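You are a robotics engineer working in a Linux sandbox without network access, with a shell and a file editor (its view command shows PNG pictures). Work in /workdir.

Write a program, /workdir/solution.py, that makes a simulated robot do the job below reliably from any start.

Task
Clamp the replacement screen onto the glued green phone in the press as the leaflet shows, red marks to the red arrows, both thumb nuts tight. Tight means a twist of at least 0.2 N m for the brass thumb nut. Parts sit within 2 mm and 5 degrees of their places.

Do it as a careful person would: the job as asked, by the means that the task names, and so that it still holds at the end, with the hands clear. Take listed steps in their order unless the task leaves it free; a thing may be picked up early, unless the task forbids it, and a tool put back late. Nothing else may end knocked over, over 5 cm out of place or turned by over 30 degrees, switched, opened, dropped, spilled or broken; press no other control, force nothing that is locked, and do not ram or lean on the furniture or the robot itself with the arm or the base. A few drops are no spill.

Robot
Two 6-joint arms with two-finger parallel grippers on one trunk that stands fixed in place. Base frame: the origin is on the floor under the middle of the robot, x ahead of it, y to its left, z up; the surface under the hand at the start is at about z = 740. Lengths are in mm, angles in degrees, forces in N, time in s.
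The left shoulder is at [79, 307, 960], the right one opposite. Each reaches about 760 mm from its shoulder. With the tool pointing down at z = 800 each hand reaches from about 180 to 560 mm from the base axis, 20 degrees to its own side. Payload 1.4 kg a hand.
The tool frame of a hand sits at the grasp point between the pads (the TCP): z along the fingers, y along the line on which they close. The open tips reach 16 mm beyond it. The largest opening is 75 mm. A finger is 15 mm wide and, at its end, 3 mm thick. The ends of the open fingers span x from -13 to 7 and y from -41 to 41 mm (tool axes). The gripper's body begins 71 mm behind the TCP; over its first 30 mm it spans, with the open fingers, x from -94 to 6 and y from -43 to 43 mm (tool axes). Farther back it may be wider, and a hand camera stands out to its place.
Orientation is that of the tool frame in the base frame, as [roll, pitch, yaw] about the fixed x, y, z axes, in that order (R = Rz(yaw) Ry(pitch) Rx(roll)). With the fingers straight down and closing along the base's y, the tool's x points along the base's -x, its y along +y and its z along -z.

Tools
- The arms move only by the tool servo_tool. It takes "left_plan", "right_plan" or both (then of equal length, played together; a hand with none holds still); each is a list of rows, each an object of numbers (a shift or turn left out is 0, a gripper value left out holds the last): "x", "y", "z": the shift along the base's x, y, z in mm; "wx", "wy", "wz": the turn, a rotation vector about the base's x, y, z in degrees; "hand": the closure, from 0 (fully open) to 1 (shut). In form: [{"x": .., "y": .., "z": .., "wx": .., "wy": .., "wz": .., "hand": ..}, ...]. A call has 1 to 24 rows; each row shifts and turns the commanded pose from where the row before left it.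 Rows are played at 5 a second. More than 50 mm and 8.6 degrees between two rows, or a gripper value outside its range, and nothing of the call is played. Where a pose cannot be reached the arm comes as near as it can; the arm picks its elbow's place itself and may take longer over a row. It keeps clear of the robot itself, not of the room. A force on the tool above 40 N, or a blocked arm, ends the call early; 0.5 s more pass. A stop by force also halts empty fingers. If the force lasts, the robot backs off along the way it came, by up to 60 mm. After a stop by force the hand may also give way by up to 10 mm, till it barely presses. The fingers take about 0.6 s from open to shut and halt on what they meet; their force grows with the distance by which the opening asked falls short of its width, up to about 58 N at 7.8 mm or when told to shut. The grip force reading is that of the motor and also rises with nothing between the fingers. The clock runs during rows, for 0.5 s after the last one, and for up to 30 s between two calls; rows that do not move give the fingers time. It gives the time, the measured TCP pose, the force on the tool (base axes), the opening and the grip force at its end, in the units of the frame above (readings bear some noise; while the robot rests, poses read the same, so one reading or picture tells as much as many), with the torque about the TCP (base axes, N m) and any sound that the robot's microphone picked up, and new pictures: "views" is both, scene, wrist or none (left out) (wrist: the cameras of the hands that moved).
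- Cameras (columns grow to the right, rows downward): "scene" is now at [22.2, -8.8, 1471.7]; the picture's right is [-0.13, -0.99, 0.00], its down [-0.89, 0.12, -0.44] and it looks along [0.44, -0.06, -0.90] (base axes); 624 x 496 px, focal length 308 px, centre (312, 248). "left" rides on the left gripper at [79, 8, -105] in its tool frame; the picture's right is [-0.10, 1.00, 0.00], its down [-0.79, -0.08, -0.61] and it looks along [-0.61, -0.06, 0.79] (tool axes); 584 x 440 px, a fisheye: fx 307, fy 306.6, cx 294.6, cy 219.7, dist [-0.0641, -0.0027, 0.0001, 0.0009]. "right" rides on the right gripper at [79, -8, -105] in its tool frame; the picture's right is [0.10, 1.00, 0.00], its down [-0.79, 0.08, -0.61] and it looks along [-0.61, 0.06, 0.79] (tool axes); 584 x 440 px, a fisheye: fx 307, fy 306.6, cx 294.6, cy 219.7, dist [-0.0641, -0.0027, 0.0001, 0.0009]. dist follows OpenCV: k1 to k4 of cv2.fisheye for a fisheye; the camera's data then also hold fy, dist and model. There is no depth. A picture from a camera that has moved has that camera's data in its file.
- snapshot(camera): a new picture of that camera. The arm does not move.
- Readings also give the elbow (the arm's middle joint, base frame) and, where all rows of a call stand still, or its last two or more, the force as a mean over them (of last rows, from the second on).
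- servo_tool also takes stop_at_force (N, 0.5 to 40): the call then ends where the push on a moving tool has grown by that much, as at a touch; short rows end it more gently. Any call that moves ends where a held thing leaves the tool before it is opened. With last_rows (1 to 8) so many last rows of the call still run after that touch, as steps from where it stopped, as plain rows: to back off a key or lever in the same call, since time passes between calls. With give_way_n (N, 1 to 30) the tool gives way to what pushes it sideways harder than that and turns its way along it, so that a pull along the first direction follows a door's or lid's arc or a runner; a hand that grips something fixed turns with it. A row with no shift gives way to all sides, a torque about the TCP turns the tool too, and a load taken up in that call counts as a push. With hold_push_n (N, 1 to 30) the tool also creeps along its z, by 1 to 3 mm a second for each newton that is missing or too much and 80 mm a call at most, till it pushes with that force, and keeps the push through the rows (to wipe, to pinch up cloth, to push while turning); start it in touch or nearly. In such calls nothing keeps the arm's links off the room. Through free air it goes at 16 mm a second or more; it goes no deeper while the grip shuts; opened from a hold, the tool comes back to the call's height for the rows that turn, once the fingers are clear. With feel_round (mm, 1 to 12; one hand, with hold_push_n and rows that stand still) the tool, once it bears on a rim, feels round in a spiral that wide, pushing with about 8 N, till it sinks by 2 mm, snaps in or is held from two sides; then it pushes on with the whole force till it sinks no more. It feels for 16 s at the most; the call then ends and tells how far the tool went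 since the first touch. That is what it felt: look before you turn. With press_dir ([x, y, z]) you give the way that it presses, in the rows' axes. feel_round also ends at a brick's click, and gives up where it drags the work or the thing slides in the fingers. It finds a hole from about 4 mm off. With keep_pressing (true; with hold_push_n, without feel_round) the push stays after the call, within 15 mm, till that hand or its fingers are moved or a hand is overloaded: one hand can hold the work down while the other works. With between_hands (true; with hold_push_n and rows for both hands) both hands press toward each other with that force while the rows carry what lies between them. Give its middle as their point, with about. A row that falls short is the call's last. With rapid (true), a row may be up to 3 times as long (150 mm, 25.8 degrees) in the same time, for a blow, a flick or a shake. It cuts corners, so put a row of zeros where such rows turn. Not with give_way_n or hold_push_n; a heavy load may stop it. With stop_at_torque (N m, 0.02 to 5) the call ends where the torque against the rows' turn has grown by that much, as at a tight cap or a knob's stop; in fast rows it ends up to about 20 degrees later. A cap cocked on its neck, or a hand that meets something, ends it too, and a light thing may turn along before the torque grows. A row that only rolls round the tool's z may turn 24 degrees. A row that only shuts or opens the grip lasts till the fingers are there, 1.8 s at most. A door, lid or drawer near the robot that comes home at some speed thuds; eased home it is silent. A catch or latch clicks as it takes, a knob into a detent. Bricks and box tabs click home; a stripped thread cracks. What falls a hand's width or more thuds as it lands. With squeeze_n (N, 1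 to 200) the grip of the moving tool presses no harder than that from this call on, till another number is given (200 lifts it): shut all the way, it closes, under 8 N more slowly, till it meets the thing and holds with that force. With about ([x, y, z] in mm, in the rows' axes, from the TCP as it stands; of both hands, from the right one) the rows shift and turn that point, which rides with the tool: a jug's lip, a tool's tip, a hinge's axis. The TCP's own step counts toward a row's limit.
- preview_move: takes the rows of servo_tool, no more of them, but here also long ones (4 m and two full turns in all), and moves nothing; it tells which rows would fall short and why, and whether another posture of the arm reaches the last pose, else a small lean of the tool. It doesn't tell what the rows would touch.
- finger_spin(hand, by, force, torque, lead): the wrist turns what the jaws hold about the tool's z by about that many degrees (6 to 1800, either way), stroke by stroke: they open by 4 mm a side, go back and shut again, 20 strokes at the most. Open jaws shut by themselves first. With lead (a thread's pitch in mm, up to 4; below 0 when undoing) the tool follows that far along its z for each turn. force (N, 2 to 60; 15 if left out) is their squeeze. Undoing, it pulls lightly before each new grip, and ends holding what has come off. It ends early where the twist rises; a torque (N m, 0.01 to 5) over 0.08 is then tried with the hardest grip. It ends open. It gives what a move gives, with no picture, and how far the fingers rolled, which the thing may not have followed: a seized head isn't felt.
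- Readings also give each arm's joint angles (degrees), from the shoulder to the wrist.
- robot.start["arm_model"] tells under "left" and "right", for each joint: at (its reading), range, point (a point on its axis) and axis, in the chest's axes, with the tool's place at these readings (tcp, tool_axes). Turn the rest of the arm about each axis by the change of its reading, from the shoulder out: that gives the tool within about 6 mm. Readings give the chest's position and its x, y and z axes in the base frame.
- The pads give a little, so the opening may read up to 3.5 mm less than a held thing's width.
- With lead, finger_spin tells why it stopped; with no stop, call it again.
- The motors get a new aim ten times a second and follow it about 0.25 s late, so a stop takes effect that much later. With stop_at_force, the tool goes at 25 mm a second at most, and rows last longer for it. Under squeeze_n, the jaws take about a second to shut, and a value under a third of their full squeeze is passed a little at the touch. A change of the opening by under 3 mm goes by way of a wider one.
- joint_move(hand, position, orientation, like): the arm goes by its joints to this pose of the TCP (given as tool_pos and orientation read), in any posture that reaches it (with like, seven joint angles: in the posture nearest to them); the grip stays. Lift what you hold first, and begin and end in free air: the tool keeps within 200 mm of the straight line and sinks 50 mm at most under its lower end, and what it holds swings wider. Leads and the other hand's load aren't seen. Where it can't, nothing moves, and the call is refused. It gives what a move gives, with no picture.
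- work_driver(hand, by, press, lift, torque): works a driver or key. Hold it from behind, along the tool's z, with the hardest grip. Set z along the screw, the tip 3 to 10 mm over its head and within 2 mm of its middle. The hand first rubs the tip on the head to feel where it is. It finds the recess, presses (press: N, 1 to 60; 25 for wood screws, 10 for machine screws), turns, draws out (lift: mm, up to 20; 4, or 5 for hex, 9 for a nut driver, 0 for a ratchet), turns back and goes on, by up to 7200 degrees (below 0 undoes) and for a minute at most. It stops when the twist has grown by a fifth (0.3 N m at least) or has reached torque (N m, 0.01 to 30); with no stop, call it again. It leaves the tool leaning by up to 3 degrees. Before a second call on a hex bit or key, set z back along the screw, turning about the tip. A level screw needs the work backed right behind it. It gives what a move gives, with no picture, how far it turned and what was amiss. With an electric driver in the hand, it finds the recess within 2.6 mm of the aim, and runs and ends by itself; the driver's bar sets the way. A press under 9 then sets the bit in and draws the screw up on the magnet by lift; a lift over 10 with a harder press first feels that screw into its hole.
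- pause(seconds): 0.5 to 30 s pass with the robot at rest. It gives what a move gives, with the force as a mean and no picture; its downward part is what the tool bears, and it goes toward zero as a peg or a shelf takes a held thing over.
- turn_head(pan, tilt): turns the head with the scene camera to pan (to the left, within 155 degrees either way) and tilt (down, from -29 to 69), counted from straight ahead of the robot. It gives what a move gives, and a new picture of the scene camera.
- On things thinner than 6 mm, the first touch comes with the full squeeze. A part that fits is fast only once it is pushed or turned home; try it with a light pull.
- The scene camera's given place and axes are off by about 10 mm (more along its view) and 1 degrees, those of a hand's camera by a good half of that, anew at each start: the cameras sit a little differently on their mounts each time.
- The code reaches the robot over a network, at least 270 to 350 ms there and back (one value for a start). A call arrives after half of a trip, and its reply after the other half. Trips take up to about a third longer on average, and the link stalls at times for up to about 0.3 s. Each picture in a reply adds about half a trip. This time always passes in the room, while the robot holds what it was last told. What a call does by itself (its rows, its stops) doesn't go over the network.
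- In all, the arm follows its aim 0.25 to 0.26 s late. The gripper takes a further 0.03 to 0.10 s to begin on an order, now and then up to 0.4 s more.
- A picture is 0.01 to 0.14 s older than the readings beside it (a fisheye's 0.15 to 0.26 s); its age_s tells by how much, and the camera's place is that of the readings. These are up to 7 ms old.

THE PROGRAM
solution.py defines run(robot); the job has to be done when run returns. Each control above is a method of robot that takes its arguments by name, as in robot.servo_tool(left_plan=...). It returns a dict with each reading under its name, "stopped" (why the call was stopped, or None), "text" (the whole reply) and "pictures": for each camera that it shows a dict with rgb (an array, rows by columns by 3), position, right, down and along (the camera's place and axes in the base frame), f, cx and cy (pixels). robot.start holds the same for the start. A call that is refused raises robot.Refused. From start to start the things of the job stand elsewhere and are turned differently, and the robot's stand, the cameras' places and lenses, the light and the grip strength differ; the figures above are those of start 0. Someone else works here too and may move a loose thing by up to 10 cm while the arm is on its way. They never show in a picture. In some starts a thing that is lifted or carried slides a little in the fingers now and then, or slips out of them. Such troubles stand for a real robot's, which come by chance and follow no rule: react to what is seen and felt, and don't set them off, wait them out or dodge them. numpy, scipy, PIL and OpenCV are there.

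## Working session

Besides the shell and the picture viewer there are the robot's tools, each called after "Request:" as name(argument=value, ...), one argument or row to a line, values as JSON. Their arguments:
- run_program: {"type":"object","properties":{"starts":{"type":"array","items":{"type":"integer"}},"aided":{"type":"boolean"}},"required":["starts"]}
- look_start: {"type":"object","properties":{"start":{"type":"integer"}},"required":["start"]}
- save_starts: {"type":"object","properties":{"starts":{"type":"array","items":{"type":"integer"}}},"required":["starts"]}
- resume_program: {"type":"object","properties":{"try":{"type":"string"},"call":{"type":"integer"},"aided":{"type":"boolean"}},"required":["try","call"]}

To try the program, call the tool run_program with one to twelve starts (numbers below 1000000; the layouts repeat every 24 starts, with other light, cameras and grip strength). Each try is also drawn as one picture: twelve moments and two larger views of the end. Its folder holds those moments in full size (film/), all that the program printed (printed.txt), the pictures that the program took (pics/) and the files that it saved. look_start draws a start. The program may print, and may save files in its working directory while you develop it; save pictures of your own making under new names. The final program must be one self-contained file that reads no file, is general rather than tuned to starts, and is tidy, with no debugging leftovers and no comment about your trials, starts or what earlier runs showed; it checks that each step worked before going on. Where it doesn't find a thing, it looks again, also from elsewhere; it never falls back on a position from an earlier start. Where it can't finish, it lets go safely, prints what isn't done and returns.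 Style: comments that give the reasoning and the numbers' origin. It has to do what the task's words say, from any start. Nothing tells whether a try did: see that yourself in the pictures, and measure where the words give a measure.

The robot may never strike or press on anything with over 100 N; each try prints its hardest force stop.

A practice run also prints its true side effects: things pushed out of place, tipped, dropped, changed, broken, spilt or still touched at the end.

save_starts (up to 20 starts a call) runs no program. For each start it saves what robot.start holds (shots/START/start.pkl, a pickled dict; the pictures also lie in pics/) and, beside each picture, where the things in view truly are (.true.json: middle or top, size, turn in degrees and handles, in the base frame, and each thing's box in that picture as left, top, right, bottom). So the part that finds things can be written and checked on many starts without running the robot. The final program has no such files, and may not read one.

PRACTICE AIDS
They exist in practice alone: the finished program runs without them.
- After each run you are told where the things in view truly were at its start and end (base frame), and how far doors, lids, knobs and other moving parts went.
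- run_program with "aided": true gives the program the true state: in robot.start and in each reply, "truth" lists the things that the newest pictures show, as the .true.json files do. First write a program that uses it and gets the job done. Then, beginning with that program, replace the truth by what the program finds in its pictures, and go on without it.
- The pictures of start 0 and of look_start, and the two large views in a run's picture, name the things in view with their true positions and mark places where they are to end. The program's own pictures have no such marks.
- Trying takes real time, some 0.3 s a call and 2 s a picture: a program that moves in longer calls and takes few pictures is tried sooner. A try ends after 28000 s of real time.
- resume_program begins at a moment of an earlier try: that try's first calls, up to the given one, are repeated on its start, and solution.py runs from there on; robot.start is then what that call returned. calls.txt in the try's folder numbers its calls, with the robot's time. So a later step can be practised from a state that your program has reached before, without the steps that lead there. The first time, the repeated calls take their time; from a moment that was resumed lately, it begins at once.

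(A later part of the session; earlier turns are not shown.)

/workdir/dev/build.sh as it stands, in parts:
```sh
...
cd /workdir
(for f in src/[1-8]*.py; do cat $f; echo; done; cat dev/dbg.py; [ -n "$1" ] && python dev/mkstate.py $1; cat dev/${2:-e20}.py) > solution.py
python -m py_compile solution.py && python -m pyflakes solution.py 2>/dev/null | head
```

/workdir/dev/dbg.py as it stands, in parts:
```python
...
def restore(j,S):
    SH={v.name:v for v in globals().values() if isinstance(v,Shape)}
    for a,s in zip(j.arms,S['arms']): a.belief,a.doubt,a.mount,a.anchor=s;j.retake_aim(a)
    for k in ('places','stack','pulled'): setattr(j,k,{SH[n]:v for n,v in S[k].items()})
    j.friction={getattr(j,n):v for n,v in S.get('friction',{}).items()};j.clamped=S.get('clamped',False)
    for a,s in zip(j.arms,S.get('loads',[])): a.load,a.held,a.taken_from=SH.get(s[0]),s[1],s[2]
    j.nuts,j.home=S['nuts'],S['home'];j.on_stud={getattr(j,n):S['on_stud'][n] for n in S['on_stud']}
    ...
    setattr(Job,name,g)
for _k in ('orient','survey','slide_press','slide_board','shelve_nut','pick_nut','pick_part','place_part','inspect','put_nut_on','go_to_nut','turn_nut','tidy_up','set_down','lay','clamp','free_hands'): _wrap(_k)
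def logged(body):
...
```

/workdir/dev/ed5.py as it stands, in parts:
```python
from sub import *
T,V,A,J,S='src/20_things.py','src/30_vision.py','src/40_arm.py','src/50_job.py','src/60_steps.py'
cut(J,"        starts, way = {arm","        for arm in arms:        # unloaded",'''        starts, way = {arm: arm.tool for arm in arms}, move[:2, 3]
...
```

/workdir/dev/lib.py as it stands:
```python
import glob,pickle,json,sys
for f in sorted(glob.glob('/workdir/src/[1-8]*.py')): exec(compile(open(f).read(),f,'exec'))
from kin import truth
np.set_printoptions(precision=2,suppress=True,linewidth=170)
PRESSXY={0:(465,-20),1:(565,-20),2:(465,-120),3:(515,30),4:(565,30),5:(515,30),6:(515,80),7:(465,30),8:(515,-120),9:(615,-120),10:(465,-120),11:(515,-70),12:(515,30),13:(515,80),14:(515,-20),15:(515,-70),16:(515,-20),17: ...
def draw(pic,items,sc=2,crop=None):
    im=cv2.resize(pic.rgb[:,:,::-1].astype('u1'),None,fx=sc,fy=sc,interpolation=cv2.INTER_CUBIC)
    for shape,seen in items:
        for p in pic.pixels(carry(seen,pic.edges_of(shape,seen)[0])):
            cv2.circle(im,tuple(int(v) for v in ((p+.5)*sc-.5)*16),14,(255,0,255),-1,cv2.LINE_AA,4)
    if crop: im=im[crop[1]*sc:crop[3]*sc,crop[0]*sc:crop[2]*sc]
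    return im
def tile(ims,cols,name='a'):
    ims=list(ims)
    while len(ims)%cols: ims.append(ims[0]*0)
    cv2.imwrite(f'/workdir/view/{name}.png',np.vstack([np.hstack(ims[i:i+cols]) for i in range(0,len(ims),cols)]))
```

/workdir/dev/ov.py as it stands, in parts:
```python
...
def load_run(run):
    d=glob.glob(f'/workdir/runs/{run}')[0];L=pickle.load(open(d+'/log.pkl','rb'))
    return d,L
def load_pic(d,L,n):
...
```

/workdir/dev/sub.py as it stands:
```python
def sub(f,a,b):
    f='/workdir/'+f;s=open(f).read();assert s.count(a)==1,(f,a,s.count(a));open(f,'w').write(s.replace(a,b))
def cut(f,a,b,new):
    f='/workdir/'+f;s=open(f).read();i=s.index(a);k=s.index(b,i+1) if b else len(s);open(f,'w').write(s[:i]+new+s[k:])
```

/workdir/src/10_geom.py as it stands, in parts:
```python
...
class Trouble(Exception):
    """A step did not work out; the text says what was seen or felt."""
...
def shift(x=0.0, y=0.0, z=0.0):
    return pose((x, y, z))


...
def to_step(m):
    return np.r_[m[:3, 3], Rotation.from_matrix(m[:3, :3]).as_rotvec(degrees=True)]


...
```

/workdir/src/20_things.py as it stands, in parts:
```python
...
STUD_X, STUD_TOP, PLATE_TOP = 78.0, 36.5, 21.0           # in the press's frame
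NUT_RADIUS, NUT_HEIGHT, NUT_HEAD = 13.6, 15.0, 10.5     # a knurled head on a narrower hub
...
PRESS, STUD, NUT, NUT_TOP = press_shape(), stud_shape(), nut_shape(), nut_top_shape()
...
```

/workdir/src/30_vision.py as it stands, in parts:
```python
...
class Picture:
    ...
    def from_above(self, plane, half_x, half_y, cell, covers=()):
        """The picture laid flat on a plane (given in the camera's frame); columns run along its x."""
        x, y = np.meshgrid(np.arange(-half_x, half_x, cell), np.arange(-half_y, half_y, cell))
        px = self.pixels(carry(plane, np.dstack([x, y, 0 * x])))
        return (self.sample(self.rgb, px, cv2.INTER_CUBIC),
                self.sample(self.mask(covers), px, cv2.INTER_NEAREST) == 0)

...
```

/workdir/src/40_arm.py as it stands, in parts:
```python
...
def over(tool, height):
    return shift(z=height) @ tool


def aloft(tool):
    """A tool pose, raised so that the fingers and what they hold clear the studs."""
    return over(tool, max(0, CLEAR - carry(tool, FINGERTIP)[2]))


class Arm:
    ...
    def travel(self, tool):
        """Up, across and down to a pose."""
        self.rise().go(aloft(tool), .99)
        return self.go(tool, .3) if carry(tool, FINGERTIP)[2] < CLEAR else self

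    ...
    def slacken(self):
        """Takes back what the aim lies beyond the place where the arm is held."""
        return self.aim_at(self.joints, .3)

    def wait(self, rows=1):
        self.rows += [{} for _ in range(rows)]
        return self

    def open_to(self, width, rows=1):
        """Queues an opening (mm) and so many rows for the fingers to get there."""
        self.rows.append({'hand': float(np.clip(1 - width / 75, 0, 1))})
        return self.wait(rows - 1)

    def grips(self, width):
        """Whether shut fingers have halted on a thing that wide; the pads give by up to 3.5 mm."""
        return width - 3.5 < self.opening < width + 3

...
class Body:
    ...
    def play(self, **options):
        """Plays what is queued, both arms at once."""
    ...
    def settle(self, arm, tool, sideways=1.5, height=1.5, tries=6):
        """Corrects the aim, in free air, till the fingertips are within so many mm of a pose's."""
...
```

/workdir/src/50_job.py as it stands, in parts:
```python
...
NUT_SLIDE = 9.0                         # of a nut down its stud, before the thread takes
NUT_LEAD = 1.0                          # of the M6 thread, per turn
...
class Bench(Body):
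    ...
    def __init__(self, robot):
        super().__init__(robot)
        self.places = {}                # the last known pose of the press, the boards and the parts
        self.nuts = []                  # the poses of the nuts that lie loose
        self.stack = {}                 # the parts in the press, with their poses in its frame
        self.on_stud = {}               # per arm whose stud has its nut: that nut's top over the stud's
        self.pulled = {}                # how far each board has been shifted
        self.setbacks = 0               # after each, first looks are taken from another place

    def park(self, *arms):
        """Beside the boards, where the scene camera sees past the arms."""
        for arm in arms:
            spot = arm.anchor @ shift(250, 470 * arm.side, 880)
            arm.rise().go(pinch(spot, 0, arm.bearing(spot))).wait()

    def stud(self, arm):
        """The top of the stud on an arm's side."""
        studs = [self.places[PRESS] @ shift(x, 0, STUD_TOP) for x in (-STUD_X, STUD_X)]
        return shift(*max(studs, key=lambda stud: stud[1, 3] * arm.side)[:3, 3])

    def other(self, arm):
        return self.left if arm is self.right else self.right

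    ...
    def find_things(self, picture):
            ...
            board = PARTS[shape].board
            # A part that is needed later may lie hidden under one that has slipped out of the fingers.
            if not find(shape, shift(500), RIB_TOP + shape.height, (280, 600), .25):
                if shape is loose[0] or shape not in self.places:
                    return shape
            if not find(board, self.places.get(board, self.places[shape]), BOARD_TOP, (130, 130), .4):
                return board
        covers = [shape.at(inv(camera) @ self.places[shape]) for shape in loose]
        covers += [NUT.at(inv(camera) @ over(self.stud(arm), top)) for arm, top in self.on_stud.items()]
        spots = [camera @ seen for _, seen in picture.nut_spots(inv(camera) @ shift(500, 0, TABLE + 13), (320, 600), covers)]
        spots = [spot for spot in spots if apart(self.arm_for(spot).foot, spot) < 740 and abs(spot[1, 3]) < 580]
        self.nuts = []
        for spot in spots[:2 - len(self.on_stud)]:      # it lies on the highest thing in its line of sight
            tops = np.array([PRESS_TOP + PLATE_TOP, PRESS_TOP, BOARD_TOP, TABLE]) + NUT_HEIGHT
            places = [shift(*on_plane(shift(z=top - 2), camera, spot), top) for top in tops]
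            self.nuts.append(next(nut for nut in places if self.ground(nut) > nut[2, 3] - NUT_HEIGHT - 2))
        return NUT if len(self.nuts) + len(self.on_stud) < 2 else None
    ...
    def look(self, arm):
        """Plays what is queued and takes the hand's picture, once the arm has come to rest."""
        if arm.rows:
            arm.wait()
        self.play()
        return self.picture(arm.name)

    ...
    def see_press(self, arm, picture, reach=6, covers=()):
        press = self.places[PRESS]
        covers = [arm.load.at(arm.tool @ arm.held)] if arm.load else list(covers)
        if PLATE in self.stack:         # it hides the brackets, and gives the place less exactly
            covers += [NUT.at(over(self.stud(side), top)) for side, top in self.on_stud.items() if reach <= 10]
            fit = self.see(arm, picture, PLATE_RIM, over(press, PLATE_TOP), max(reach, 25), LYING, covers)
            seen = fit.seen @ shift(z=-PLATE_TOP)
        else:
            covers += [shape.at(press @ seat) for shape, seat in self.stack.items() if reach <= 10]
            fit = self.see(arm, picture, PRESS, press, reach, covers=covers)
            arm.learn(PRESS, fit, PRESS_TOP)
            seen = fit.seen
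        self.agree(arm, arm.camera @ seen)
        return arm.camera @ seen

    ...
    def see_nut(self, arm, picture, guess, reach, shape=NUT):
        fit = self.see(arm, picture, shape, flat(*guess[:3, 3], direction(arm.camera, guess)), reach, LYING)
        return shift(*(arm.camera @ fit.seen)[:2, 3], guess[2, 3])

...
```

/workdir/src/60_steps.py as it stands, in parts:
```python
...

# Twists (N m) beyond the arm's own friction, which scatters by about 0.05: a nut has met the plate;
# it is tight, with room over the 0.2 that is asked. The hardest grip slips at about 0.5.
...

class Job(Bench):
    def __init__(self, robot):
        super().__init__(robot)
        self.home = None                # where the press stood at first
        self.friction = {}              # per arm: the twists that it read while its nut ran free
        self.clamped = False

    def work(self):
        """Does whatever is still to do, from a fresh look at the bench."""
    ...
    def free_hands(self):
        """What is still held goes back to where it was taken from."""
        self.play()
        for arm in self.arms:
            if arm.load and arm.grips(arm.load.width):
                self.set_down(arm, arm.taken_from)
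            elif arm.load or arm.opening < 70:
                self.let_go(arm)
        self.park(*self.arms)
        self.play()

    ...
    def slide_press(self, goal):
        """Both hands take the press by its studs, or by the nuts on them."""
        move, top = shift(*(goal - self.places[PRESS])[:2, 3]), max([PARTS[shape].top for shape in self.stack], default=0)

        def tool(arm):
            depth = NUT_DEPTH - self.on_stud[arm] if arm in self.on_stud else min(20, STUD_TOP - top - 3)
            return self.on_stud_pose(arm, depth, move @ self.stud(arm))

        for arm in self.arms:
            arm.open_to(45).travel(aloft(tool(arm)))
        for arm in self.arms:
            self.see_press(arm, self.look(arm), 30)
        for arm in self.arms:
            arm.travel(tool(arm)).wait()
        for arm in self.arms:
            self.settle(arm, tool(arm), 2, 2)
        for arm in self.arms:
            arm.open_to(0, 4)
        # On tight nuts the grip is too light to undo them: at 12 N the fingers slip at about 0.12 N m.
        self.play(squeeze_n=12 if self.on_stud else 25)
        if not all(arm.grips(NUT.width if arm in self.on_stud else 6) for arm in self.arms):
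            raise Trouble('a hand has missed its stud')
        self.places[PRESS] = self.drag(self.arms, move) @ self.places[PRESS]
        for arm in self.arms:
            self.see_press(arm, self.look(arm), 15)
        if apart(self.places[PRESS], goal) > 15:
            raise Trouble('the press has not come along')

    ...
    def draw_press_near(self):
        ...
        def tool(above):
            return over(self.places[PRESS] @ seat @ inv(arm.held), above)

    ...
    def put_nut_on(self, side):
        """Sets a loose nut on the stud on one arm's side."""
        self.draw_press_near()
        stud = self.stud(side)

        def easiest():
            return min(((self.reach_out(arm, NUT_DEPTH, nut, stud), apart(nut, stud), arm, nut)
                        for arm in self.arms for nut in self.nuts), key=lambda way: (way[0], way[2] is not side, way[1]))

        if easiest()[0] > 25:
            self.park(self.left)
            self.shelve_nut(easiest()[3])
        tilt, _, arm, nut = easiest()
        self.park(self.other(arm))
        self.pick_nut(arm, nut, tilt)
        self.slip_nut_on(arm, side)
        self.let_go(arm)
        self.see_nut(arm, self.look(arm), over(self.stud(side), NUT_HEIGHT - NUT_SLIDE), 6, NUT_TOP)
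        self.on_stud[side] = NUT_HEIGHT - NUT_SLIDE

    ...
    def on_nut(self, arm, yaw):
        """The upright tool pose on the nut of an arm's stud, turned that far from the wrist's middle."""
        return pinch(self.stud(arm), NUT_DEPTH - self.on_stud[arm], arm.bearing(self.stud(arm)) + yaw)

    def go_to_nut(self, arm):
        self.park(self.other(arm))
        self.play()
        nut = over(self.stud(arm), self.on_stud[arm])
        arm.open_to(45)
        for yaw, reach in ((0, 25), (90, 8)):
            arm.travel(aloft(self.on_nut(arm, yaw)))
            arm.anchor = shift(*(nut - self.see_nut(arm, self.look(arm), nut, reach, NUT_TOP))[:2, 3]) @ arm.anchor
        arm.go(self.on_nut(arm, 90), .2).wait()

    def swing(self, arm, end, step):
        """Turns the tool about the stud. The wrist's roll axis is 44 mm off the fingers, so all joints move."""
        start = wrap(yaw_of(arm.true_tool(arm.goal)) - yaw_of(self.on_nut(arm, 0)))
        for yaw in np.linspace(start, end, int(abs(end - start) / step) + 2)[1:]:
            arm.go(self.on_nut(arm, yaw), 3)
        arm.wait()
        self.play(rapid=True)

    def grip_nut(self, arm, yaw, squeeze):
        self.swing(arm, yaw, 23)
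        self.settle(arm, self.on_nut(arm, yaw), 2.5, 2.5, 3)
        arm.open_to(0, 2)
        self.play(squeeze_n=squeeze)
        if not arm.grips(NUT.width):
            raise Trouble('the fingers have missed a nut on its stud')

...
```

```bash
cd /workdir/dev && cat > ed6.py <<'EOF'
from sub import *
T,V,A,J,S='src/20_things.py','src/30_vision.py','src/40_arm.py','src/50_job.py','src/60_steps.py'
sub(S,"""        for arm in self.arms:
            self.see_press(arm, self.look(arm), 30)
        for arm in self.arms:
            arm.travel(tool(arm)).wait()
        for arm in self.arms:
            self.settle(arm, tool(arm), 2, 2)
""","""        tools = {}
        for arm in self.arms:       # each hand goes by its own view of the press
            self.see_press(arm, self.look(arm), 30)
            tools[arm] = tool(arm)
        for arm in self.arms:
            arm.travel(tools[arm]).wait()
        for arm in self.arms:
            self.settle(arm, tools[arm], 2, 2)
""")
sub(S,"""        # On tight nuts the grip is too light to undo them: at 12 N the fingers slip at about 0.12 N m.
        self.play(squeeze_n=12 if self.on_stud else 25)""","""        self.play(squeeze_n=200 if self.stack else 35)""")
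cut(S,"# Twists (N m)","class Job",'''# The twist (N m) that a nut must resist beyond the arm's own friction: twice the 0.2 that is asked,
# since that friction scatters by up to 0.1. The hardest grip holds up to about 0.8.
TIGHT = .42


''')
sub(S,"NUT_DEPTH - self.on_stud[arm], arm.bearing","NUT_DEPTH - self.nut_top(arm), arm.bearing")
sub(S,"NUT_DEPTH - self.on_stud[arm] if","NUT_DEPTH - self.nut_top(arm) if")
sub(S,"self.on_stud[side] = NUT_HEIGHT - NUT_SLIDE","self.on_stud[side] = 0")
sub(J,"that nut's top over the stud's","the degrees that it has been turned")
sub(J,"    def other(self",'''    def nut_top(self, arm):
        """How far the nut on an arm's stud stands over that stud."""
        return max(-NUT_SLIDE - self.on_stud[arm] / 360 * NUT_LEAD, PLATE_TOP - STUD_TOP) + NUT_HEIGHT

    def other(self''')
sub(J,"over(self.stud(arm), top)) for arm, top in self.on_stud.items()]","over(self.stud(arm), self.nut_top(arm))) for arm in self.on_stud]")
sub(J,"over(self.stud(side), top)) for side, top in self.on_stud.items() if","over(self.stud(side), self.nut_top(side))) for side in self.on_stud if")
cut(S,"    def go_to_nut","    def swing",'''    def go_to_nut(self, arm):
        self.park(self.other(arm))
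        self.play()
        nut = over(self.stud(arm), self.nut_top(arm))
        arm.open_to(45).travel(aloft(self.on_nut(arm, 90 - 25 * (self.setbacks % 3))))
        arm.anchor = shift(*(nut - self.see_nut(arm, self.look(arm), nut, 25, NUT_TOP))[:2, 3]) @ arm.anchor
        arm.travel(self.on_nut(arm, 90))

''')
cut(S,"    def grip_nut",None,'''    def grip_nut(self, arm, squeeze):
        self.swing(arm, 90, 23)
        self.settle(arm, self.on_nut(arm, 90), 2.5, 2.5, 3)
        arm.open_to(0, 2)
        self.play(squeeze_n=squeeze)
        if not arm.grips(NUT.width):
            raise Trouble('the fingers have missed a nut on its stud')

    def spin_nut(self, arm, turns):
        """Runs a free nut down, half a turn at a time, till it has made so many in all."""
        if self.on_stud[arm] < 360 * turns:
            self.go_to_nut(arm)
        while self.on_stud[arm] < 360 * turns:
            self.grip_nut(arm, 20)
            self.swing(arm, -90, 15.5)
            print('spin', arm.name, arm.torque[2], round((arm.aim - arm.joints)[5], 1), arm.force, arm.opening)  #DEV
            self.friction[arm].append(arm.torque[2])
            self.on_stud[arm] += 180
            arm.slacken().open_to(45, 2)

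    def tighten_nut(self, arm, most):
        """Turns a nut on by so many degrees at most. Gives those it took to be tight, else infinity."""
        self.go_to_nut(arm)
        self.grip_nut(arm, 200)
        turned = twist = 0
        while turned < most and twist < TIGHT:
            # On the plate the twist grows by about 0.01 N m a degree.
            turned = min(most, turned + (6 if turned < 12 or twist > TIGHT / 2 else 12))
            self.swing(arm, 90 - turned, 7)
            twist = arm.torque[2] - np.median(self.friction[arm])
            print(' %d:%.2f/%.1f' % (turned, twist, (arm.aim - arm.joints)[5]), end='')  #DEV
        self.on_stud[arm] += turned
        print(' turns %.2f' % (self.on_stud[arm] / 360), arm.name, arm.force, arm.opening)  #DEV
        arm.slacken().open_to(45, 2)
        return turned if twist >= TIGHT else np.inf

    def clamp(self):
        """The nuts meet the plate after about six turns. They come down by turns, in ever smaller
        steps: one that is far ahead tips the plate, and under such leverage the nuts creep loose."""
        self.draw_press_near()
        for arm, turns in ((self.left, 4.5), (self.right, 5), (self.left, 5.5), (self.right, 5.5)):
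            self.spin_nut(arm, turns)
        took = {arm: np.inf for arm in self.arms}
        for arm in [self.right, self.left] * 10:
            if took[arm] == np.inf or took[self.other(arm)] < np.inf:       # a tight nut waits for the other
                took[arm] = self.tighten_nut(arm, max(90, 5.9 * 360 - self.on_stud[arm]))
            # Done only when both, after a while on their own, prove to be tight still.
            if max(took.values()) <= 18:
                self.clamped = True
                return
        raise Trouble('the nuts do not stay tight')
''')
sub(S,"self.friction = {}              # per arm: the twists that it read while its nut ran free","self.friction = {arm: [] for arm in self.arms}      # the twists read while the nuts ran free")
sub('dev/dbg.py',"'go_to_nut','turn_nut',","'spin_nut','tighten_nut',")
sub('dev/dbg.py',"j.friction={getattr(j,n):v for n,v in S.get('friction',{}).items()}","j.friction.update({getattr(j,n):v for n,v in S.get('friction',{}).items()})")
EOF
python ed6.py; cd ..; dev/build.sh
```

```text
(no output)
```

Request:
run_program(
  starts=[0,1,2,3,4,5,6,8,9,10,11,12],
  aided=true,
)

```text
start 0: the program ran to its end; ended at 930 s after 438 calls; force stops 0; side effects: none; picture: runs/035_start0/film.png
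truly, at the start (base frame, mm): glued green phone middle [439.0, 298.0, 757.0], turned -120.0 degrees; replacement screen middle [522.0, 250.0, 754.0], turned -120.0 degrees; yellow rubber pad middle [415.0, -297.0, 756.0], turned -68.0 degrees; blue pressure plate middle [496.0, -263.0, 757.0], turned -68.0 degrees; brass thumb nut middle [411.0, -393.0, 753.0], turned 101.0 degrees; brass thumb nut middle [365.0, -57.0, 747.0], turned -20.0 degrees; black press board middle [418.0, -295.0, 747.0], turned -68.0 degrees; screen press base middle [465.0, -20.0, 765.0], turned -90.0 degrees; grey screen board middle [479.0, 275.0, 746.0], turned -120.0 degrees
truly, at the end (base frame, mm): glued green phone middle [457.0, -12.0, 758.0], turned -90.0 degrees; replacement screen middle [457.0, -11.0, 760.0], turned -90.0 degrees; yellow rubber pad middle [457.0, -11.0, 764.0], turned -90.0 degrees; blue pressure plate middle [458.0, -12.0, 771.0], turned -90.0 degrees; brass thumb nut middle [458.0, 66.0, 783.0], turned 111.0 degrees; brass thumb nut middle [458.0, -90.0, 783.0], turned -78.0 degrees; black press board middle [418.0, -295.0, 747.0], turned -68.0 degrees; grey screen board middle [479.0, 275.0, 746.0], turned -120.0 degrees
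ok
['a move ended early (stopped in row 17 (right hand): the held thing left the tool; the commanded pose is now the measured one)', 'a move ended early (stopped in row 13 (right hand): the held thing left the tool; the commanded pose is now the measured one)'] ['The screen is clamped onto the phone and both nuts are tight.\n', 'END 929.3 calls 438\n']

start 1: the program ran to its end; ended at 383 s after 206 calls; force stops 0; side effects: none; picture: runs/035_start1/film.png
truly, at the start (base frame, mm): glued green phone middle [486.0, 288.0, 757.0], turned -70.0 degrees; replacement screen middle [576.0, 322.0, 754.0], turned -70.0 degrees; yellow rubber pad middle [572.0, -336.0, 756.0], turned -100.0 degrees; blue pressure plate middle [659.0, -350.0, 757.0], turned -100.0 degrees; brass thumb nut middle [399.0, -197.0, 747.0], turned -81.0 degrees; brass thumb nut middle [382.0, -411.0, 747.0], turned 89.0 degrees; screen press base middle [565.0, -20.0, 765.0], turned -90.0 degrees; grey screen board middle [529.0, 304.0, 746.0], turned -70.0 degrees; black press board middle [576.0, -336.0, 747.0], turned -100.0 degrees
truly, at the end (base frame, mm): glued green phone middle [467.0, -9.0, 758.0], turned -89.0 degrees; replacement screen middle [468.0, -8.0, 760.0], turned -89.0 degrees; yellow rubber pad middle [467.0, -9.0, 765.0], turned -90.0 degrees; blue pressure plate middle [659.0, -350.0, 757.0], turned -100.0 degrees; brass thumb nut middle [494.0, -314.0, 753.0], turned -132.0 degrees; brass thumb nut middle [531.0, -247.0, 753.0], turned 104.0 degrees; grey screen board middle [529.0, 304.0, 746.0], turned -70.0 degrees; black press board middle [576.0, -336.0, 747.0], turned -100.0 degrees
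ok
['a move ended early (stopped in row 18 (right hand): the held thing left the tool; the commanded pose is now the measured one)', 'the fingers have missed the rib of the black board', 'the fingers have missed the rib of the black board', 'the fingers have missed the rib of the black board'] ['Not done: the plate is not in the press; the left stud has no nut; the right stud has no nut; the nuts are not tight.\n', 'END 382.8 calls 206\n']

start 2: the program ran to its end; ended at 1338 s after 639 calls; force stops 0; side effects: none; picture: runs/035_start2/film.png
truly, at the start (base frame, mm): glued green phone middle [450.0, 147.0, 757.0], turned -79.0 degrees; replacement screen middle [544.0, 165.0, 754.0], turned -79.0 degrees; yellow rubber pad middle [399.0, -442.0, 756.0], turned -101.0 degrees; blue pressure plate middle [485.0, -459.0, 757.0], turned -101.0 degrees; brass thumb nut middle [369.0, -33.0, 747.0], turned 141.0 degrees; brass thumb nut middle [585.0, -456.0, 747.0], turned -159.0 degrees; screen press base middle [465.0, -120.0, 765.0], turned -90.0 degrees; black press board middle [403.0, -443.0, 747.0], turned -101.0 degrees; grey screen board middle [495.0, 155.0, 746.0], turned -79.0 degrees
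truly, at the end (base frame, mm): glued green phone middle [404.0, -68.0, 758.0], turned -87.0 degrees; replacement screen middle [405.0, -68.0, 760.0], turned -86.0 degrees; yellow rubber pad middle [411.0, -68.0, 764.0], turned -87.0 degrees; blue pressure plate middle [405.0, -68.0, 771.0], turned -87.0 degrees; brass thumb nut middle [408.0, -146.0, 783.0], turned 77.0 degrees; brass thumb nut middle [400.0, 10.0, 783.0], turned -149.0 degrees; black press board middle [403.0, -443.0, 747.0], turned -101.0 degrees; grey screen board middle [495.0, 155.0, 746.0], turned -79.0 degrees
ok
['a move ended early (stopped in row 13 (right hand): the held thing left the tool; the commanded pose is now the measured one)', 'a move ended early (out of reach)', "the plate's rim is not where it was expected", 'a nut would not go onto its stud', 'a nut would not go onto its stud', "the plate's rim is not where it was expected", "the plate's rim is not where it was expected"] ['Not done: the press or a board is not back in its place.\n', 'END 1337.5 calls 639\n']

start 3: the program ran to its end; ended at 255 s after 121 calls; force stops 0; side effects: none; picture: runs/035_start3/film.png
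truly, at the start (base frame, mm): glued green phone middle [517.0, 293.0, 757.0], turned -72.0 degrees; replacement screen middle [608.0, 323.0, 754.0], turned -72.0 degrees; yellow rubber pad middle [504.0, -297.0, 756.0], turned -78.0 degrees; blue pressure plate middle [590.0, -279.0, 757.0], turned -78.0 degrees; brass thumb nut middle [327.0, 9.0, 747.0], turned 137.0 degrees; brass thumb nut middle [655.0, -24.0, 747.0], turned -43.0 degrees; black press board middle [508.0, -296.0, 747.0], turned -78.0 degrees; grey screen board middle [561.0, 307.0, 746.0], turned -72.0 degrees
truly, at the end (base frame, mm): glued green phone middle [461.0, -5.0, 758.0], turned -91.0 degrees; replacement screen middle [608.0, 323.0, 754.0], turned -72.0 degrees; yellow rubber pad middle [504.0, -297.0, 756.0], turned -78.0 degrees; blue pressure plate middle [590.0, -279.0, 757.0], turned -78.0 degrees; brass thumb nut middle [327.0, 9.0, 747.0], turned 137.0 degrees; brass thumb nut middle [655.0, -24.0, 747.0], turned -43.0 degrees; black press board middle [508.0, -296.0, 747.0], turned -78.0 degrees; grey screen board middle [561.0, 307.0, 746.0], turned -72.0 degrees
ok
['the fingers have missed the rib of the grey board', 'the fingers have missed the rib of the grey board', 'the fingers have missed the rib of the grey board'] ['Not done: the screen is not in the press; the pad is not in the press; the plate is not in the press; the left stud has no nut; the right stud has no nut; the nuts are not tight.\n', 'END 254.2 calls 121\n']

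start 4: the program ran to its end; ended at 1062 s after 517 calls; force stops 0; side effects: none; picture: runs/035_start4/film.png
truly, at the start (base frame, mm): glued green phone middle [446.0, 310.0, 757.0], turned -75.0 degrees; replacement screen middle [539.0, 335.0, 754.0], turned -75.0 degrees; yellow rubber pad middle [489.0, -268.0, 756.0], turned -82.0 degrees; blue pressure plate middle [577.0, -255.0, 757.0], turned -82.0 degrees; brass thumb nut middle [387.0, -101.0, 747.0], turned -45.0 degrees; brass thumb nut middle [445.0, 79.0, 747.0], turned -19.0 degrees; grey screen board middle [490.0, 322.0, 746.0], turned -75.0 degrees; screen press base middle [565.0, 30.0, 765.0], turned -90.0 degrees; black press board middle [493.0, -267.0, 747.0], turned -82.0 degrees
truly, at the end (base frame, mm): glued green phone middle [542.0, 27.0, 758.0], turned -90.0 degrees; replacement screen middle [541.0, 27.0, 760.0], turned -90.0 degrees; yellow rubber pad middle [542.0, 26.0, 764.0], turned -90.0 degrees; blue pressure plate middle [542.0, 27.0, 771.0], turned -91.0 degrees; brass thumb nut middle [541.0, -51.0, 783.0], turned -105.0 degrees; brass thumb nut middle [542.0, 105.0, 783.0], turned -77.0 degrees; grey screen board middle [490.0, 322.0, 746.0], turned -75.0 degrees; black press board middle [493.0, -267.0, 747.0], turned -82.0 degrees
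ok
['a move ended early (stopped in row 19 (left hand): the held thing left the tool; the commanded pose is now the measured one)'] ['The screen is clamped onto the phone and both nuts are tight.\n', 'END 1061.1 calls 517\n']

start 5: the program ran to its end; ended at 771 s after 397 calls; force stops 2, the hardest at 40 N; side effects: none; picture: runs/035_start5/film.png
truly, at the start (base frame, mm): glued green phone middle [493.0, 303.0, 757.0], turned -121.0 degrees; replacement screen middle [575.0, 253.0, 754.0], turned -121.0 degrees; yellow rubber pad middle [536.0, -227.0, 756.0], turned -84.0 degrees; blue pressure plate middle [624.0, -219.0, 757.0], turned -84.0 degrees; brass thumb nut middle [364.0, -331.0, 747.0], turned -52.0 degrees; brass thumb nut middle [367.0, -156.0, 747.0], turned 17.0 degrees; screen press base middle [515.0, 30.0, 765.0], turned -90.0 degrees; grey screen board middle [533.0, 279.0, 746.0], turned -121.0 degrees; black press board middle [540.0, -227.0, 747.0], turned -84.0 degrees
truly, at the end (base frame, mm): glued green phone middle [400.0, 51.0, 758.0], turned -58.0 degrees; replacement screen middle [610.0, 236.0, 751.0], turned -124.0 degrees; yellow rubber pad middle [536.0, -227.0, 756.0], turned -84.0 degrees; blue pressure plate middle [624.0, -219.0, 757.0], turned -84.0 degrees; brass thumb nut middle [364.0, -331.0, 747.0], turned -52.0 degrees; brass thumb nut middle [367.0, -156.0, 747.0], turned 17.0 degrees; grey screen board middle [533.0, 279.0, 746.0], turned -121.0 degrees; black press board middle [540.0, -227.0, 747.0], turned -84.0 degrees
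ok
['the phone could not be lined up', 'the screen could not be lined up', 'the fingers shut to 0 mm, not on the screen', 'the grey board is not where it was expected', 'the grey board is not where it was expected', 'a move ended early (stopped in row 1 (left hand): the force on the tool passed its limit at 40 N (the readings are from after the stop); the commanded pose is now the measured one)', 'a move ended early (stopped in row 1 (left hand): the force on the tool passed its limit at 40 N (the readings are from after the stop); the commanded pose is now the measured one)', 'the fingers have missed the rib of the grey board', 'the grey board is not where it was expected'] ['Not done: the screen is not in the press; the pad is not in the press; the plate is not in the press; the left stud has no nut; the right stud has no nut; the nuts are not tight.\n', 'END 770.0 calls 397\n']

start 6: the program ran to its end; ended at 414 s after 208 calls; force stops 0; side effects: none; picture: runs/035_start6/film.png
truly, at the start (base frame, mm): glued green phone middle [376.0, 351.0, 757.0], turned -86.0 degrees; replacement screen middle [472.0, 357.0, 754.0], turned -86.0 degrees; yellow rubber pad middle [549.0, -232.0, 756.0], turned -87.0 degrees; blue pressure plate middle [636.0, -227.0, 757.0], turned -87.0 degrees; brass thumb nut middle [616.0, 117.0, 747.0], turned -88.0 degrees; brass thumb nut middle [399.0, 80.0, 747.0], turned 22.0 degrees; screen press base middle [515.0, 80.0, 765.0], turned -90.0 degrees; grey screen board middle [422.0, 354.0, 746.0], turned -86.0 degrees; black press board middle [553.0, -232.0, 747.0], turned -87.0 degrees
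truly, at the end (base frame, mm): glued green phone middle [457.0, 26.0, 758.0], turned -92.0 degrees; replacement screen middle [457.0, 26.0, 760.0], turned -92.0 degrees; yellow rubber pad middle [456.0, 28.0, 765.0], turned -92.0 degrees; blue pressure plate middle [636.0, -227.0, 757.0], turned -87.0 degrees; brass thumb nut middle [616.0, 117.0, 747.0], turned -88.0 degrees; brass thumb nut middle [461.0, -235.0, 753.0], turned -17.0 degrees; grey screen board middle [422.0, 354.0, 746.0], turned -86.0 degrees; black press board middle [553.0, -232.0, 747.0], turned -87.0 degrees
ok
['a move ended early (stopped in row 2 (right hand): the arm was blocked (hand on something outside); the commanded pose is now the measured one)', 'a move ended early (stopped in row 2 (right hand): the arm was blocked (hand on something outside); the commanded pose is now the measured one)', 'the fingers have missed the rib of the black board', 'a move ended early (out of reach)', 'the fingers have missed the rib of the black board', 'a move ended early (stopped in row 2 (right hand): the arm was blocked (hand on something outside); the commanded pose is now the measured one)'] ['Not done: the plate is not in the press; the left stud has no nut; the right stud has no nut; the nuts are not tight.\n', 'END 413.4 calls 208\n']

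start 8: the program ran to its end; ended at 364 s after 202 calls; force stops 0; side effects: sp screen is still touched; picture: runs/035_start8/film.png
truly, at the start (base frame, mm): glued green phone middle [461.0, 229.0, 757.0], turned -125.0 degrees; replacement screen middle [539.0, 173.0, 754.0], turned -125.0 degrees; yellow rubber pad middle [450.0, -442.0, 756.0], turned -82.0 degrees; blue pressure plate middle [538.0, -430.0, 757.0], turned -82.0 degrees; brass thumb nut middle [335.0, -89.0, 747.0], turned -75.0 degrees; brass thumb nut middle [632.0, -384.0, 747.0], turned -91.0 degrees; black press board middle [454.0, -441.0, 747.0], turned -82.0 degrees; grey screen board middle [498.0, 202.0, 746.0], turned -125.0 degrees
truly, at the end (base frame, mm): glued green phone middle [428.0, -33.0, 758.0], turned -87.0 degrees; replacement screen middle [422.0, -32.0, 830.0], turned -87.0 degrees; yellow rubber pad middle [450.0, -442.0, 756.0], turned -82.0 degrees; blue pressure plate middle [538.0, -430.0, 757.0], turned -82.0 degrees; brass thumb nut middle [335.0, -89.0, 747.0], turned -75.0 degrees; brass thumb nut middle [632.0, -384.0, 747.0], turned -91.0 degrees; screen press base middle [428.0, -33.0, 765.0], turned -87.0 degrees; black press board middle [454.0, -441.0, 747.0], turned -82.0 degrees; grey screen board middle [497.0, 202.0, 746.0], turned -126.0 degrees; press leaflet middle [801.0, -4.0, 873.0], turned -96.0 degrees
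ok
['a move ended early (stopped in row 14 (left hand): the held thing left the tool; the commanded pose is now the measured one)', 'the left hand cannot reach [493.  37. 832.]', 'the fingers have missed the rib of the grey board', 'the screen could not be lined up', 'the left hand cannot reach [496.  42. 832.]', 'the left hand cannot reach [496.  42. 832.]', 'the left hand cannot reach [496.  42. 832.]'] ['Not done: the screen is not in the press; the pad is not in the press; the plate is not in the press; the left stud has no nut; the right stud has no nut; the nuts are not tight.\n', 'END 363.2 calls 202\n']

start 9: the program ran to its end; ended at 606 s after 282 calls; force stops 0; side effects: none; picture: runs/035_start9/film.png
truly, at the start (base frame, mm): glued green phone middle [501.0, 179.0, 757.0], turned -68.0 degrees; replacement screen middle [590.0, 214.0, 754.0], turned -68.0 degrees; yellow rubber pad middle [570.0, -375.0, 756.0], turned -97.0 degrees; blue pressure plate middle [657.0, -385.0, 757.0], turned -97.0 degrees; brass thumb nut middle [459.0, -157.0, 747.0], turned 43.0 degrees; brass thumb nut middle [529.0, -462.0, 753.0], turned -40.0 degrees; grey screen board middle [544.0, 196.0, 746.0], turned -68.0 degrees; black press board middle [574.0, -376.0, 747.0], turned -97.0 degrees
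truly, at the end (base frame, mm): glued green phone middle [438.0, -44.0, 758.0], turned -88.0 degrees; replacement screen middle [595.0, 208.0, 754.0], turned -69.0 degrees; yellow rubber pad middle [570.0, -375.0, 756.0], turned -97.0 degrees; blue pressure plate middle [657.0, -385.0, 757.0], turned -97.0 degrees; brass thumb nut middle [490.0, -364.0, 753.0], turned 13.0 degrees; brass thumb nut middle [529.0, -462.0, 753.0], turned -40.0 degrees; black press board middle [574.0, -376.0, 747.0], turned -97.0 degrees; grey screen board middle [545.0, 196.0, 746.0], turned -68.0 degrees
ok
['the left hand cannot reach [595. 221. 832.]', 'the left hand cannot reach [593. 210. 832.]', 'the fingers have missed the rib of the grey board', 'the screen could not be lined up', 'the left hand cannot reach [584. 209. 832.]', 'the left hand cannot reach [585. 207. 832.]', 'the fingers shut to 0 mm, not on the screen', 'the left hand cannot reach [591. 229. 832.]', 'the left hand cannot reach [592. 210. 832.]', 'the left hand cannot reach [593. 210. 832.]'] ['Not done: the screen is not in the press; the pad is not in the press; the plate is not in the press; the left stud has no nut; the right stud has no nut; the nuts are not tight.\n', 'END 605.7 calls 282\n']

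start 10: the program ran to its end; ended at 1270 s after 681 calls; force stops 1, the hardest at 40 N; side effects: none; picture: runs/035_start10/film.png
truly, at the start (base frame, mm): glued green phone middle [435.0, 142.0, 757.0], turned -86.0 degrees; replacement screen middle [531.0, 149.0, 754.0], turned -86.0 degrees; yellow rubber pad middle [429.0, -425.0, 756.0], turned -90.0 degrees; blue pressure plate middle [517.0, -425.0, 757.0], turned -90.0 degrees; brass thumb nut middle [266.0, -356.0, 747.0], turned 10.0 degrees; brass thumb nut middle [755.0, -369.0, 747.0], turned 40.0 degrees; black press board middle [433.0, -425.0, 747.0], turned -90.0 degrees; screen press base middle [465.0, -120.0, 765.0], turned -90.0 degrees; grey screen board middle [481.0, 145.0, 746.0], turned -86.0 degrees
truly, at the end (base frame, mm): glued green phone middle [404.0, -73.0, 758.0], turned -90.0 degrees; replacement screen middle [404.0, -72.0, 760.0], turned -90.0 degrees; yellow rubber pad middle [404.0, -73.0, 764.0], turned -90.0 degrees; blue pressure plate middle [404.0, -72.0, 771.0], turned -89.0 degrees; brass thumb nut middle [405.0, -150.0, 789.0], turned 51.0 degrees; brass thumb nut middle [816.0, -370.0, 747.0], turned -15.0 degrees; black press board middle [433.0, -425.0, 747.0], turned -90.0 degrees; grey screen board middle [481.0, 145.0, 746.0], turned -86.0 degrees; screen press base middle [404.0, -72.0, 765.0], turned -90.0 degrees
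ok
['a move ended early (stopped in row 8 (left hand): the held thing left the tool; the commanded pose is now the measured one)', 'the fingers shut to 0 mm, not on the screen', 'the pad could not be lined up', 'the press is not where it was expected', 'a nut would not go onto its stud', 'a nut would not go onto its stud', 'the nut is not where it was expected', 'a move ended early (stopped in row 6 (right hand): the force on the tool passed its limit at 40 N (the readings are from after the stop); the commanded pose is now the measured one)', 'the fingers shut to 0 mm, not on the nut', 'the nut is nowhere to be seen'] ['Not done: the left stud has no nut; the nuts are not tight.\n', 'END 1269.7 calls 681\n']

start 11: the program ran to its end; ended at 1207 s after 572 calls; force stops 0; side effects: none; picture: runs/035_start11/film.png
truly, at the start (base frame, mm): glued green phone middle [373.0, 253.0, 757.0], turned -93.0 degrees; replacement screen middle [469.0, 248.0, 754.0], turned -93.0 degrees; yellow rubber pad middle [441.0, -392.0, 756.0], turned -86.0 degrees; blue pressure plate middle [529.0, -386.0, 757.0], turned -86.0 degrees; brass thumb nut middle [359.0, -114.0, 747.0], turned -97.0 degrees; brass thumb nut middle [711.0, -317.0, 747.0], turned -79.0 degrees; black press board middle [445.0, -392.0, 747.0], turned -86.0 degrees; screen press base middle [515.0, -70.0, 765.0], turned -90.0 degrees; grey screen board middle [419.0, 250.0, 746.0], turned -93.0 degrees; press leaflet middle [733.0, -24.0, 873.0], turned -87.0 degrees
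truly, at the end (base frame, mm): glued green phone middle [450.0, -41.0, 758.0], turned -90.0 degrees; replacement screen middle [450.0, -41.0, 760.0], turned -91.0 degrees; yellow rubber pad middle [449.0, -42.0, 764.0], turned -91.0 degrees; blue pressure plate middle [449.0, -42.0, 771.0], turned -90.0 degrees; brass thumb nut middle [449.0, -120.0, 783.0], turned -162.0 degrees; brass thumb nut middle [450.0, 36.0, 783.0], turned -91.0 degrees; black press board middle [445.0, -392.0, 747.0], turned -86.0 degrees; grey screen board middle [419.0, 250.0, 746.0], turned -93.0 degrees
ok
['the phone could not be lined up', 'a move ended early (out of reach)', "the plate's rim is not where it was expected", "the plate's rim is not where it was expected", "the plate's rim is not where it was expected"] ['Not done: the press or a board is not back in its place.\n', 'END 1206.2 calls 572\n']

start 12: the program ran to its end; ended at 438 s after 234 calls; force stops 0; side effects: none; picture: runs/035_start12/film.png
truly, at the start (base frame, mm): glued green phone middle [513.0, 319.0, 757.0], turned -125.0 degrees; replacement screen middle [591.0, 263.0, 754.0], turned -125.0 degrees; yellow rubber pad middle [450.0, -256.0, 756.0], turned -89.0 degrees; blue pressure plate middle [538.0, -254.0, 757.0], turned -89.0 degrees; brass thumb nut middle [651.0, -134.0, 747.0], turned 48.0 degrees; brass thumb nut middle [391.0, -109.0, 747.0], turned -13.0 degrees; screen press base middle [515.0, 30.0, 765.0], turned -90.0 degrees; grey screen board middle [550.0, 292.0, 746.0], turned -125.0 degrees; black press board middle [454.0, -256.0, 747.0], turned -89.0 degrees
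truly, at the end (base frame, mm): glued green phone middle [457.0, 5.0, 758.0], turned -90.0 degrees; replacement screen middle [458.0, 5.0, 760.0], turned -90.0 degrees; yellow rubber pad middle [462.0, 4.0, 765.0], turned -91.0 degrees; blue pressure plate middle [395.0, -2.0, 754.0], turned -89.0 degrees; brass thumb nut middle [651.0, -134.0, 747.0], turned 48.0 degrees; brass thumb nut middle [391.0, -109.0, 747.0], turned -13.0 degrees; black press board middle [454.0, -256.0, 747.0], turned -89.0 degrees; grey screen board middle [550.0, 292.0, 746.0], turned -125.0 degrees
ok
['the press is not where it was expected', 'a move ended early (stopped in row 14 (right hand): the held thing left the tool; the commanded pose is now the measured one)', 'the press is not where it was expected', 'the press is not where it was expected'] ['Not done: the plate is not in the press; the left stud has no nut; the right stud has no nut; the nuts are not tight.\n', 'END 436.9 calls 234\n']
```

```bash
cd /workdir; cat > dev/tb.sh <<'EOF'
#!/bin/bash
# tb.sh RUN pattern before [nth] [after]: log lines before the nth match
f=$(ls -d /workdir/runs/$1)/log.txt
n=$(grep -n -- "$2" $f | sed -n "${4:-1}p" | cut -d: -f1)
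a=$((n-$3)); [ $a -lt 1 ] && a=1
sed -n "${a},$((n+${5:-0}))p" $f | grep -v "^Looking" | sed 's/ off \[.*//; s/score [0-9.]* //; s/ at \[[^]]*\]//; s/  */ /g; s/array//g; s/\[ /[/g' | { if [ -n "$T" ]; then cat; else grep -v TRUTH; fi; } | cut -c1-${W:-200}
EOF
chmod +x dev/tb.sh; dev/tb.sh 035_start1 "TROUBLE.*rib" 9; dev/tb.sh 035_start3 "TROUBLE.*rib" 9;  dev/tb.sh 035_start6 "TROUBLE" 9; dev/tb.sh 035_start8 "TROUBLE.*rib" 8
```

```text
== set_down ['right', [526.0, -247.0, 761.0]] call 159 t 273.4
 settle in 2 calls, to call 161 [-0.22 -1. 0.95 0. -0.15 0.15]
== slide_board ['black board', [-85.0, 6.0, 0.0]] call 162 t 283.2
 see#164 r black board share 0.98 hits 88 vs guess [5.25 9.34 -0.75 -0.12 -0.95 -0.78]
 settle in 6 calls, to call 170 [0.78 0.12 0.33 -0.14 0.21 0.21]
TROUBLE call 171 the fingers have missed the rib of the black board | work lay slide_board
== lay ['screen'] call 74 t 127.4
== pick_part ['left', 'screen', 8] call 74 t 127.4
== slide_board ['grey board', [-35.0, -2.0, 0.0]] call 74 t 127.4
 see#77 l grey board share 0.84 hits 82 vs guess [-2.06 -4.61 -0.67 -0.02 0.5 0.26]
 settle in 8 calls, to call 85 [-0.52 -0.45 7.72 0.35 0.15 -0.1 ]
TROUBLE call 86 the fingers have missed the rib of the grey board | work lay slide_board
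== lay ['plate'] call 130 t 230.1
== pick_part ['right', 'plate', 8] call 130 t 230.1
== slide_board ['black board', [-50.0, -7.0, 0.0]] call 130 t 230.1
 see#132 r black board share 1.00 hits 94 vs guess [1.64 0.19 -0.74 -0.29 -0.82 0.21]
 !call 140 servo_tool stopped in row 2 (right hand): the arm was blocked (hand on something outside); the commanded pose is now the measured one ['stops so far: 1', 'stopped in row 2 (right hand): the
 !call 141 joint_move None ['stops so far: 1']
TROUBLE call 141 a move ended early (stopped in row 2 (right hand): the arm was blocked (hand on something outside); the commanded pose is now the measured one) | work lay slide_board _st settle play
== pick_part ['left', 'screen', 8] call 101 t 197.9
 see#103 l screen share 0.93 hits 146 vs guess [1.82 10.62 -3.37 -7.67 4.44 1.79]
== slide_board ['grey board', [-30.0, 17.0, 0.0]] call 103 t 205.7
 see#105 l grey board share 0.89 hits 91 vs guess [-15.39 3.97 -0.36 -0.32 -0.12 -1.24]
 settle in 6 calls, to call 111 [-1.12 0.63 0.41 -0.2 -0.2 -0.32]
TROUBLE call 112 the fingers have missed the rib of the grey board | work lay slide_board
```

```bash
cd /workdir && cat > dev/a25.py <<'EOF'
import sys;sys.path.insert(0,'/workdir/dev')
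from ov import *
ims=[]
for run,n in (('035_start1',164),('035_start6',132),('035_start3',77),('035_start8',105)):
    d,L=load_run(run);e=[e for e in L if e['n']==n][0];p=load_pic(d,L,n)
    im,_=p.from_above(e['seen']@shift(z=7),120,140,.4);im=np.ascontiguousarray((255*(np.clip(im,0,255)/255)**.6).astype('u1')[:,:,::-1])
    for x in range(-100,101,20):
        cv2.line(im,(int((x+120)/.4),0),(int((x+120)/.4),700),(0,160,0),1);cv2.putText(im,str(x),(int((x+120)/.4),14),0,.4,(0,255,255))
    for y in range(-120,121,20):
        cv2.line(im,(0,int((y+140)/.4)),(600,int((y+140)/.4)),(0,160,0),1);cv2.putText(im,str(y),(0,int((y+140)/.4)),0,.4,(0,255,255))
    ims.append(im);print(to_step(e['camera']@e['seen']))
tile(ims,2)
EOF
python dev/a25.py
```

```text
[ 590.65 -343.13  745.25   -0.91   -0.6   -99.78]
[ 575.27 -216.63  745.26   -0.85   -0.43  -86.79]
[558.4  318.54 745.33   0.3    0.45 -71.74]
[ 489.17  198.2   745.64   -0.31    0.28 -126.24]
```

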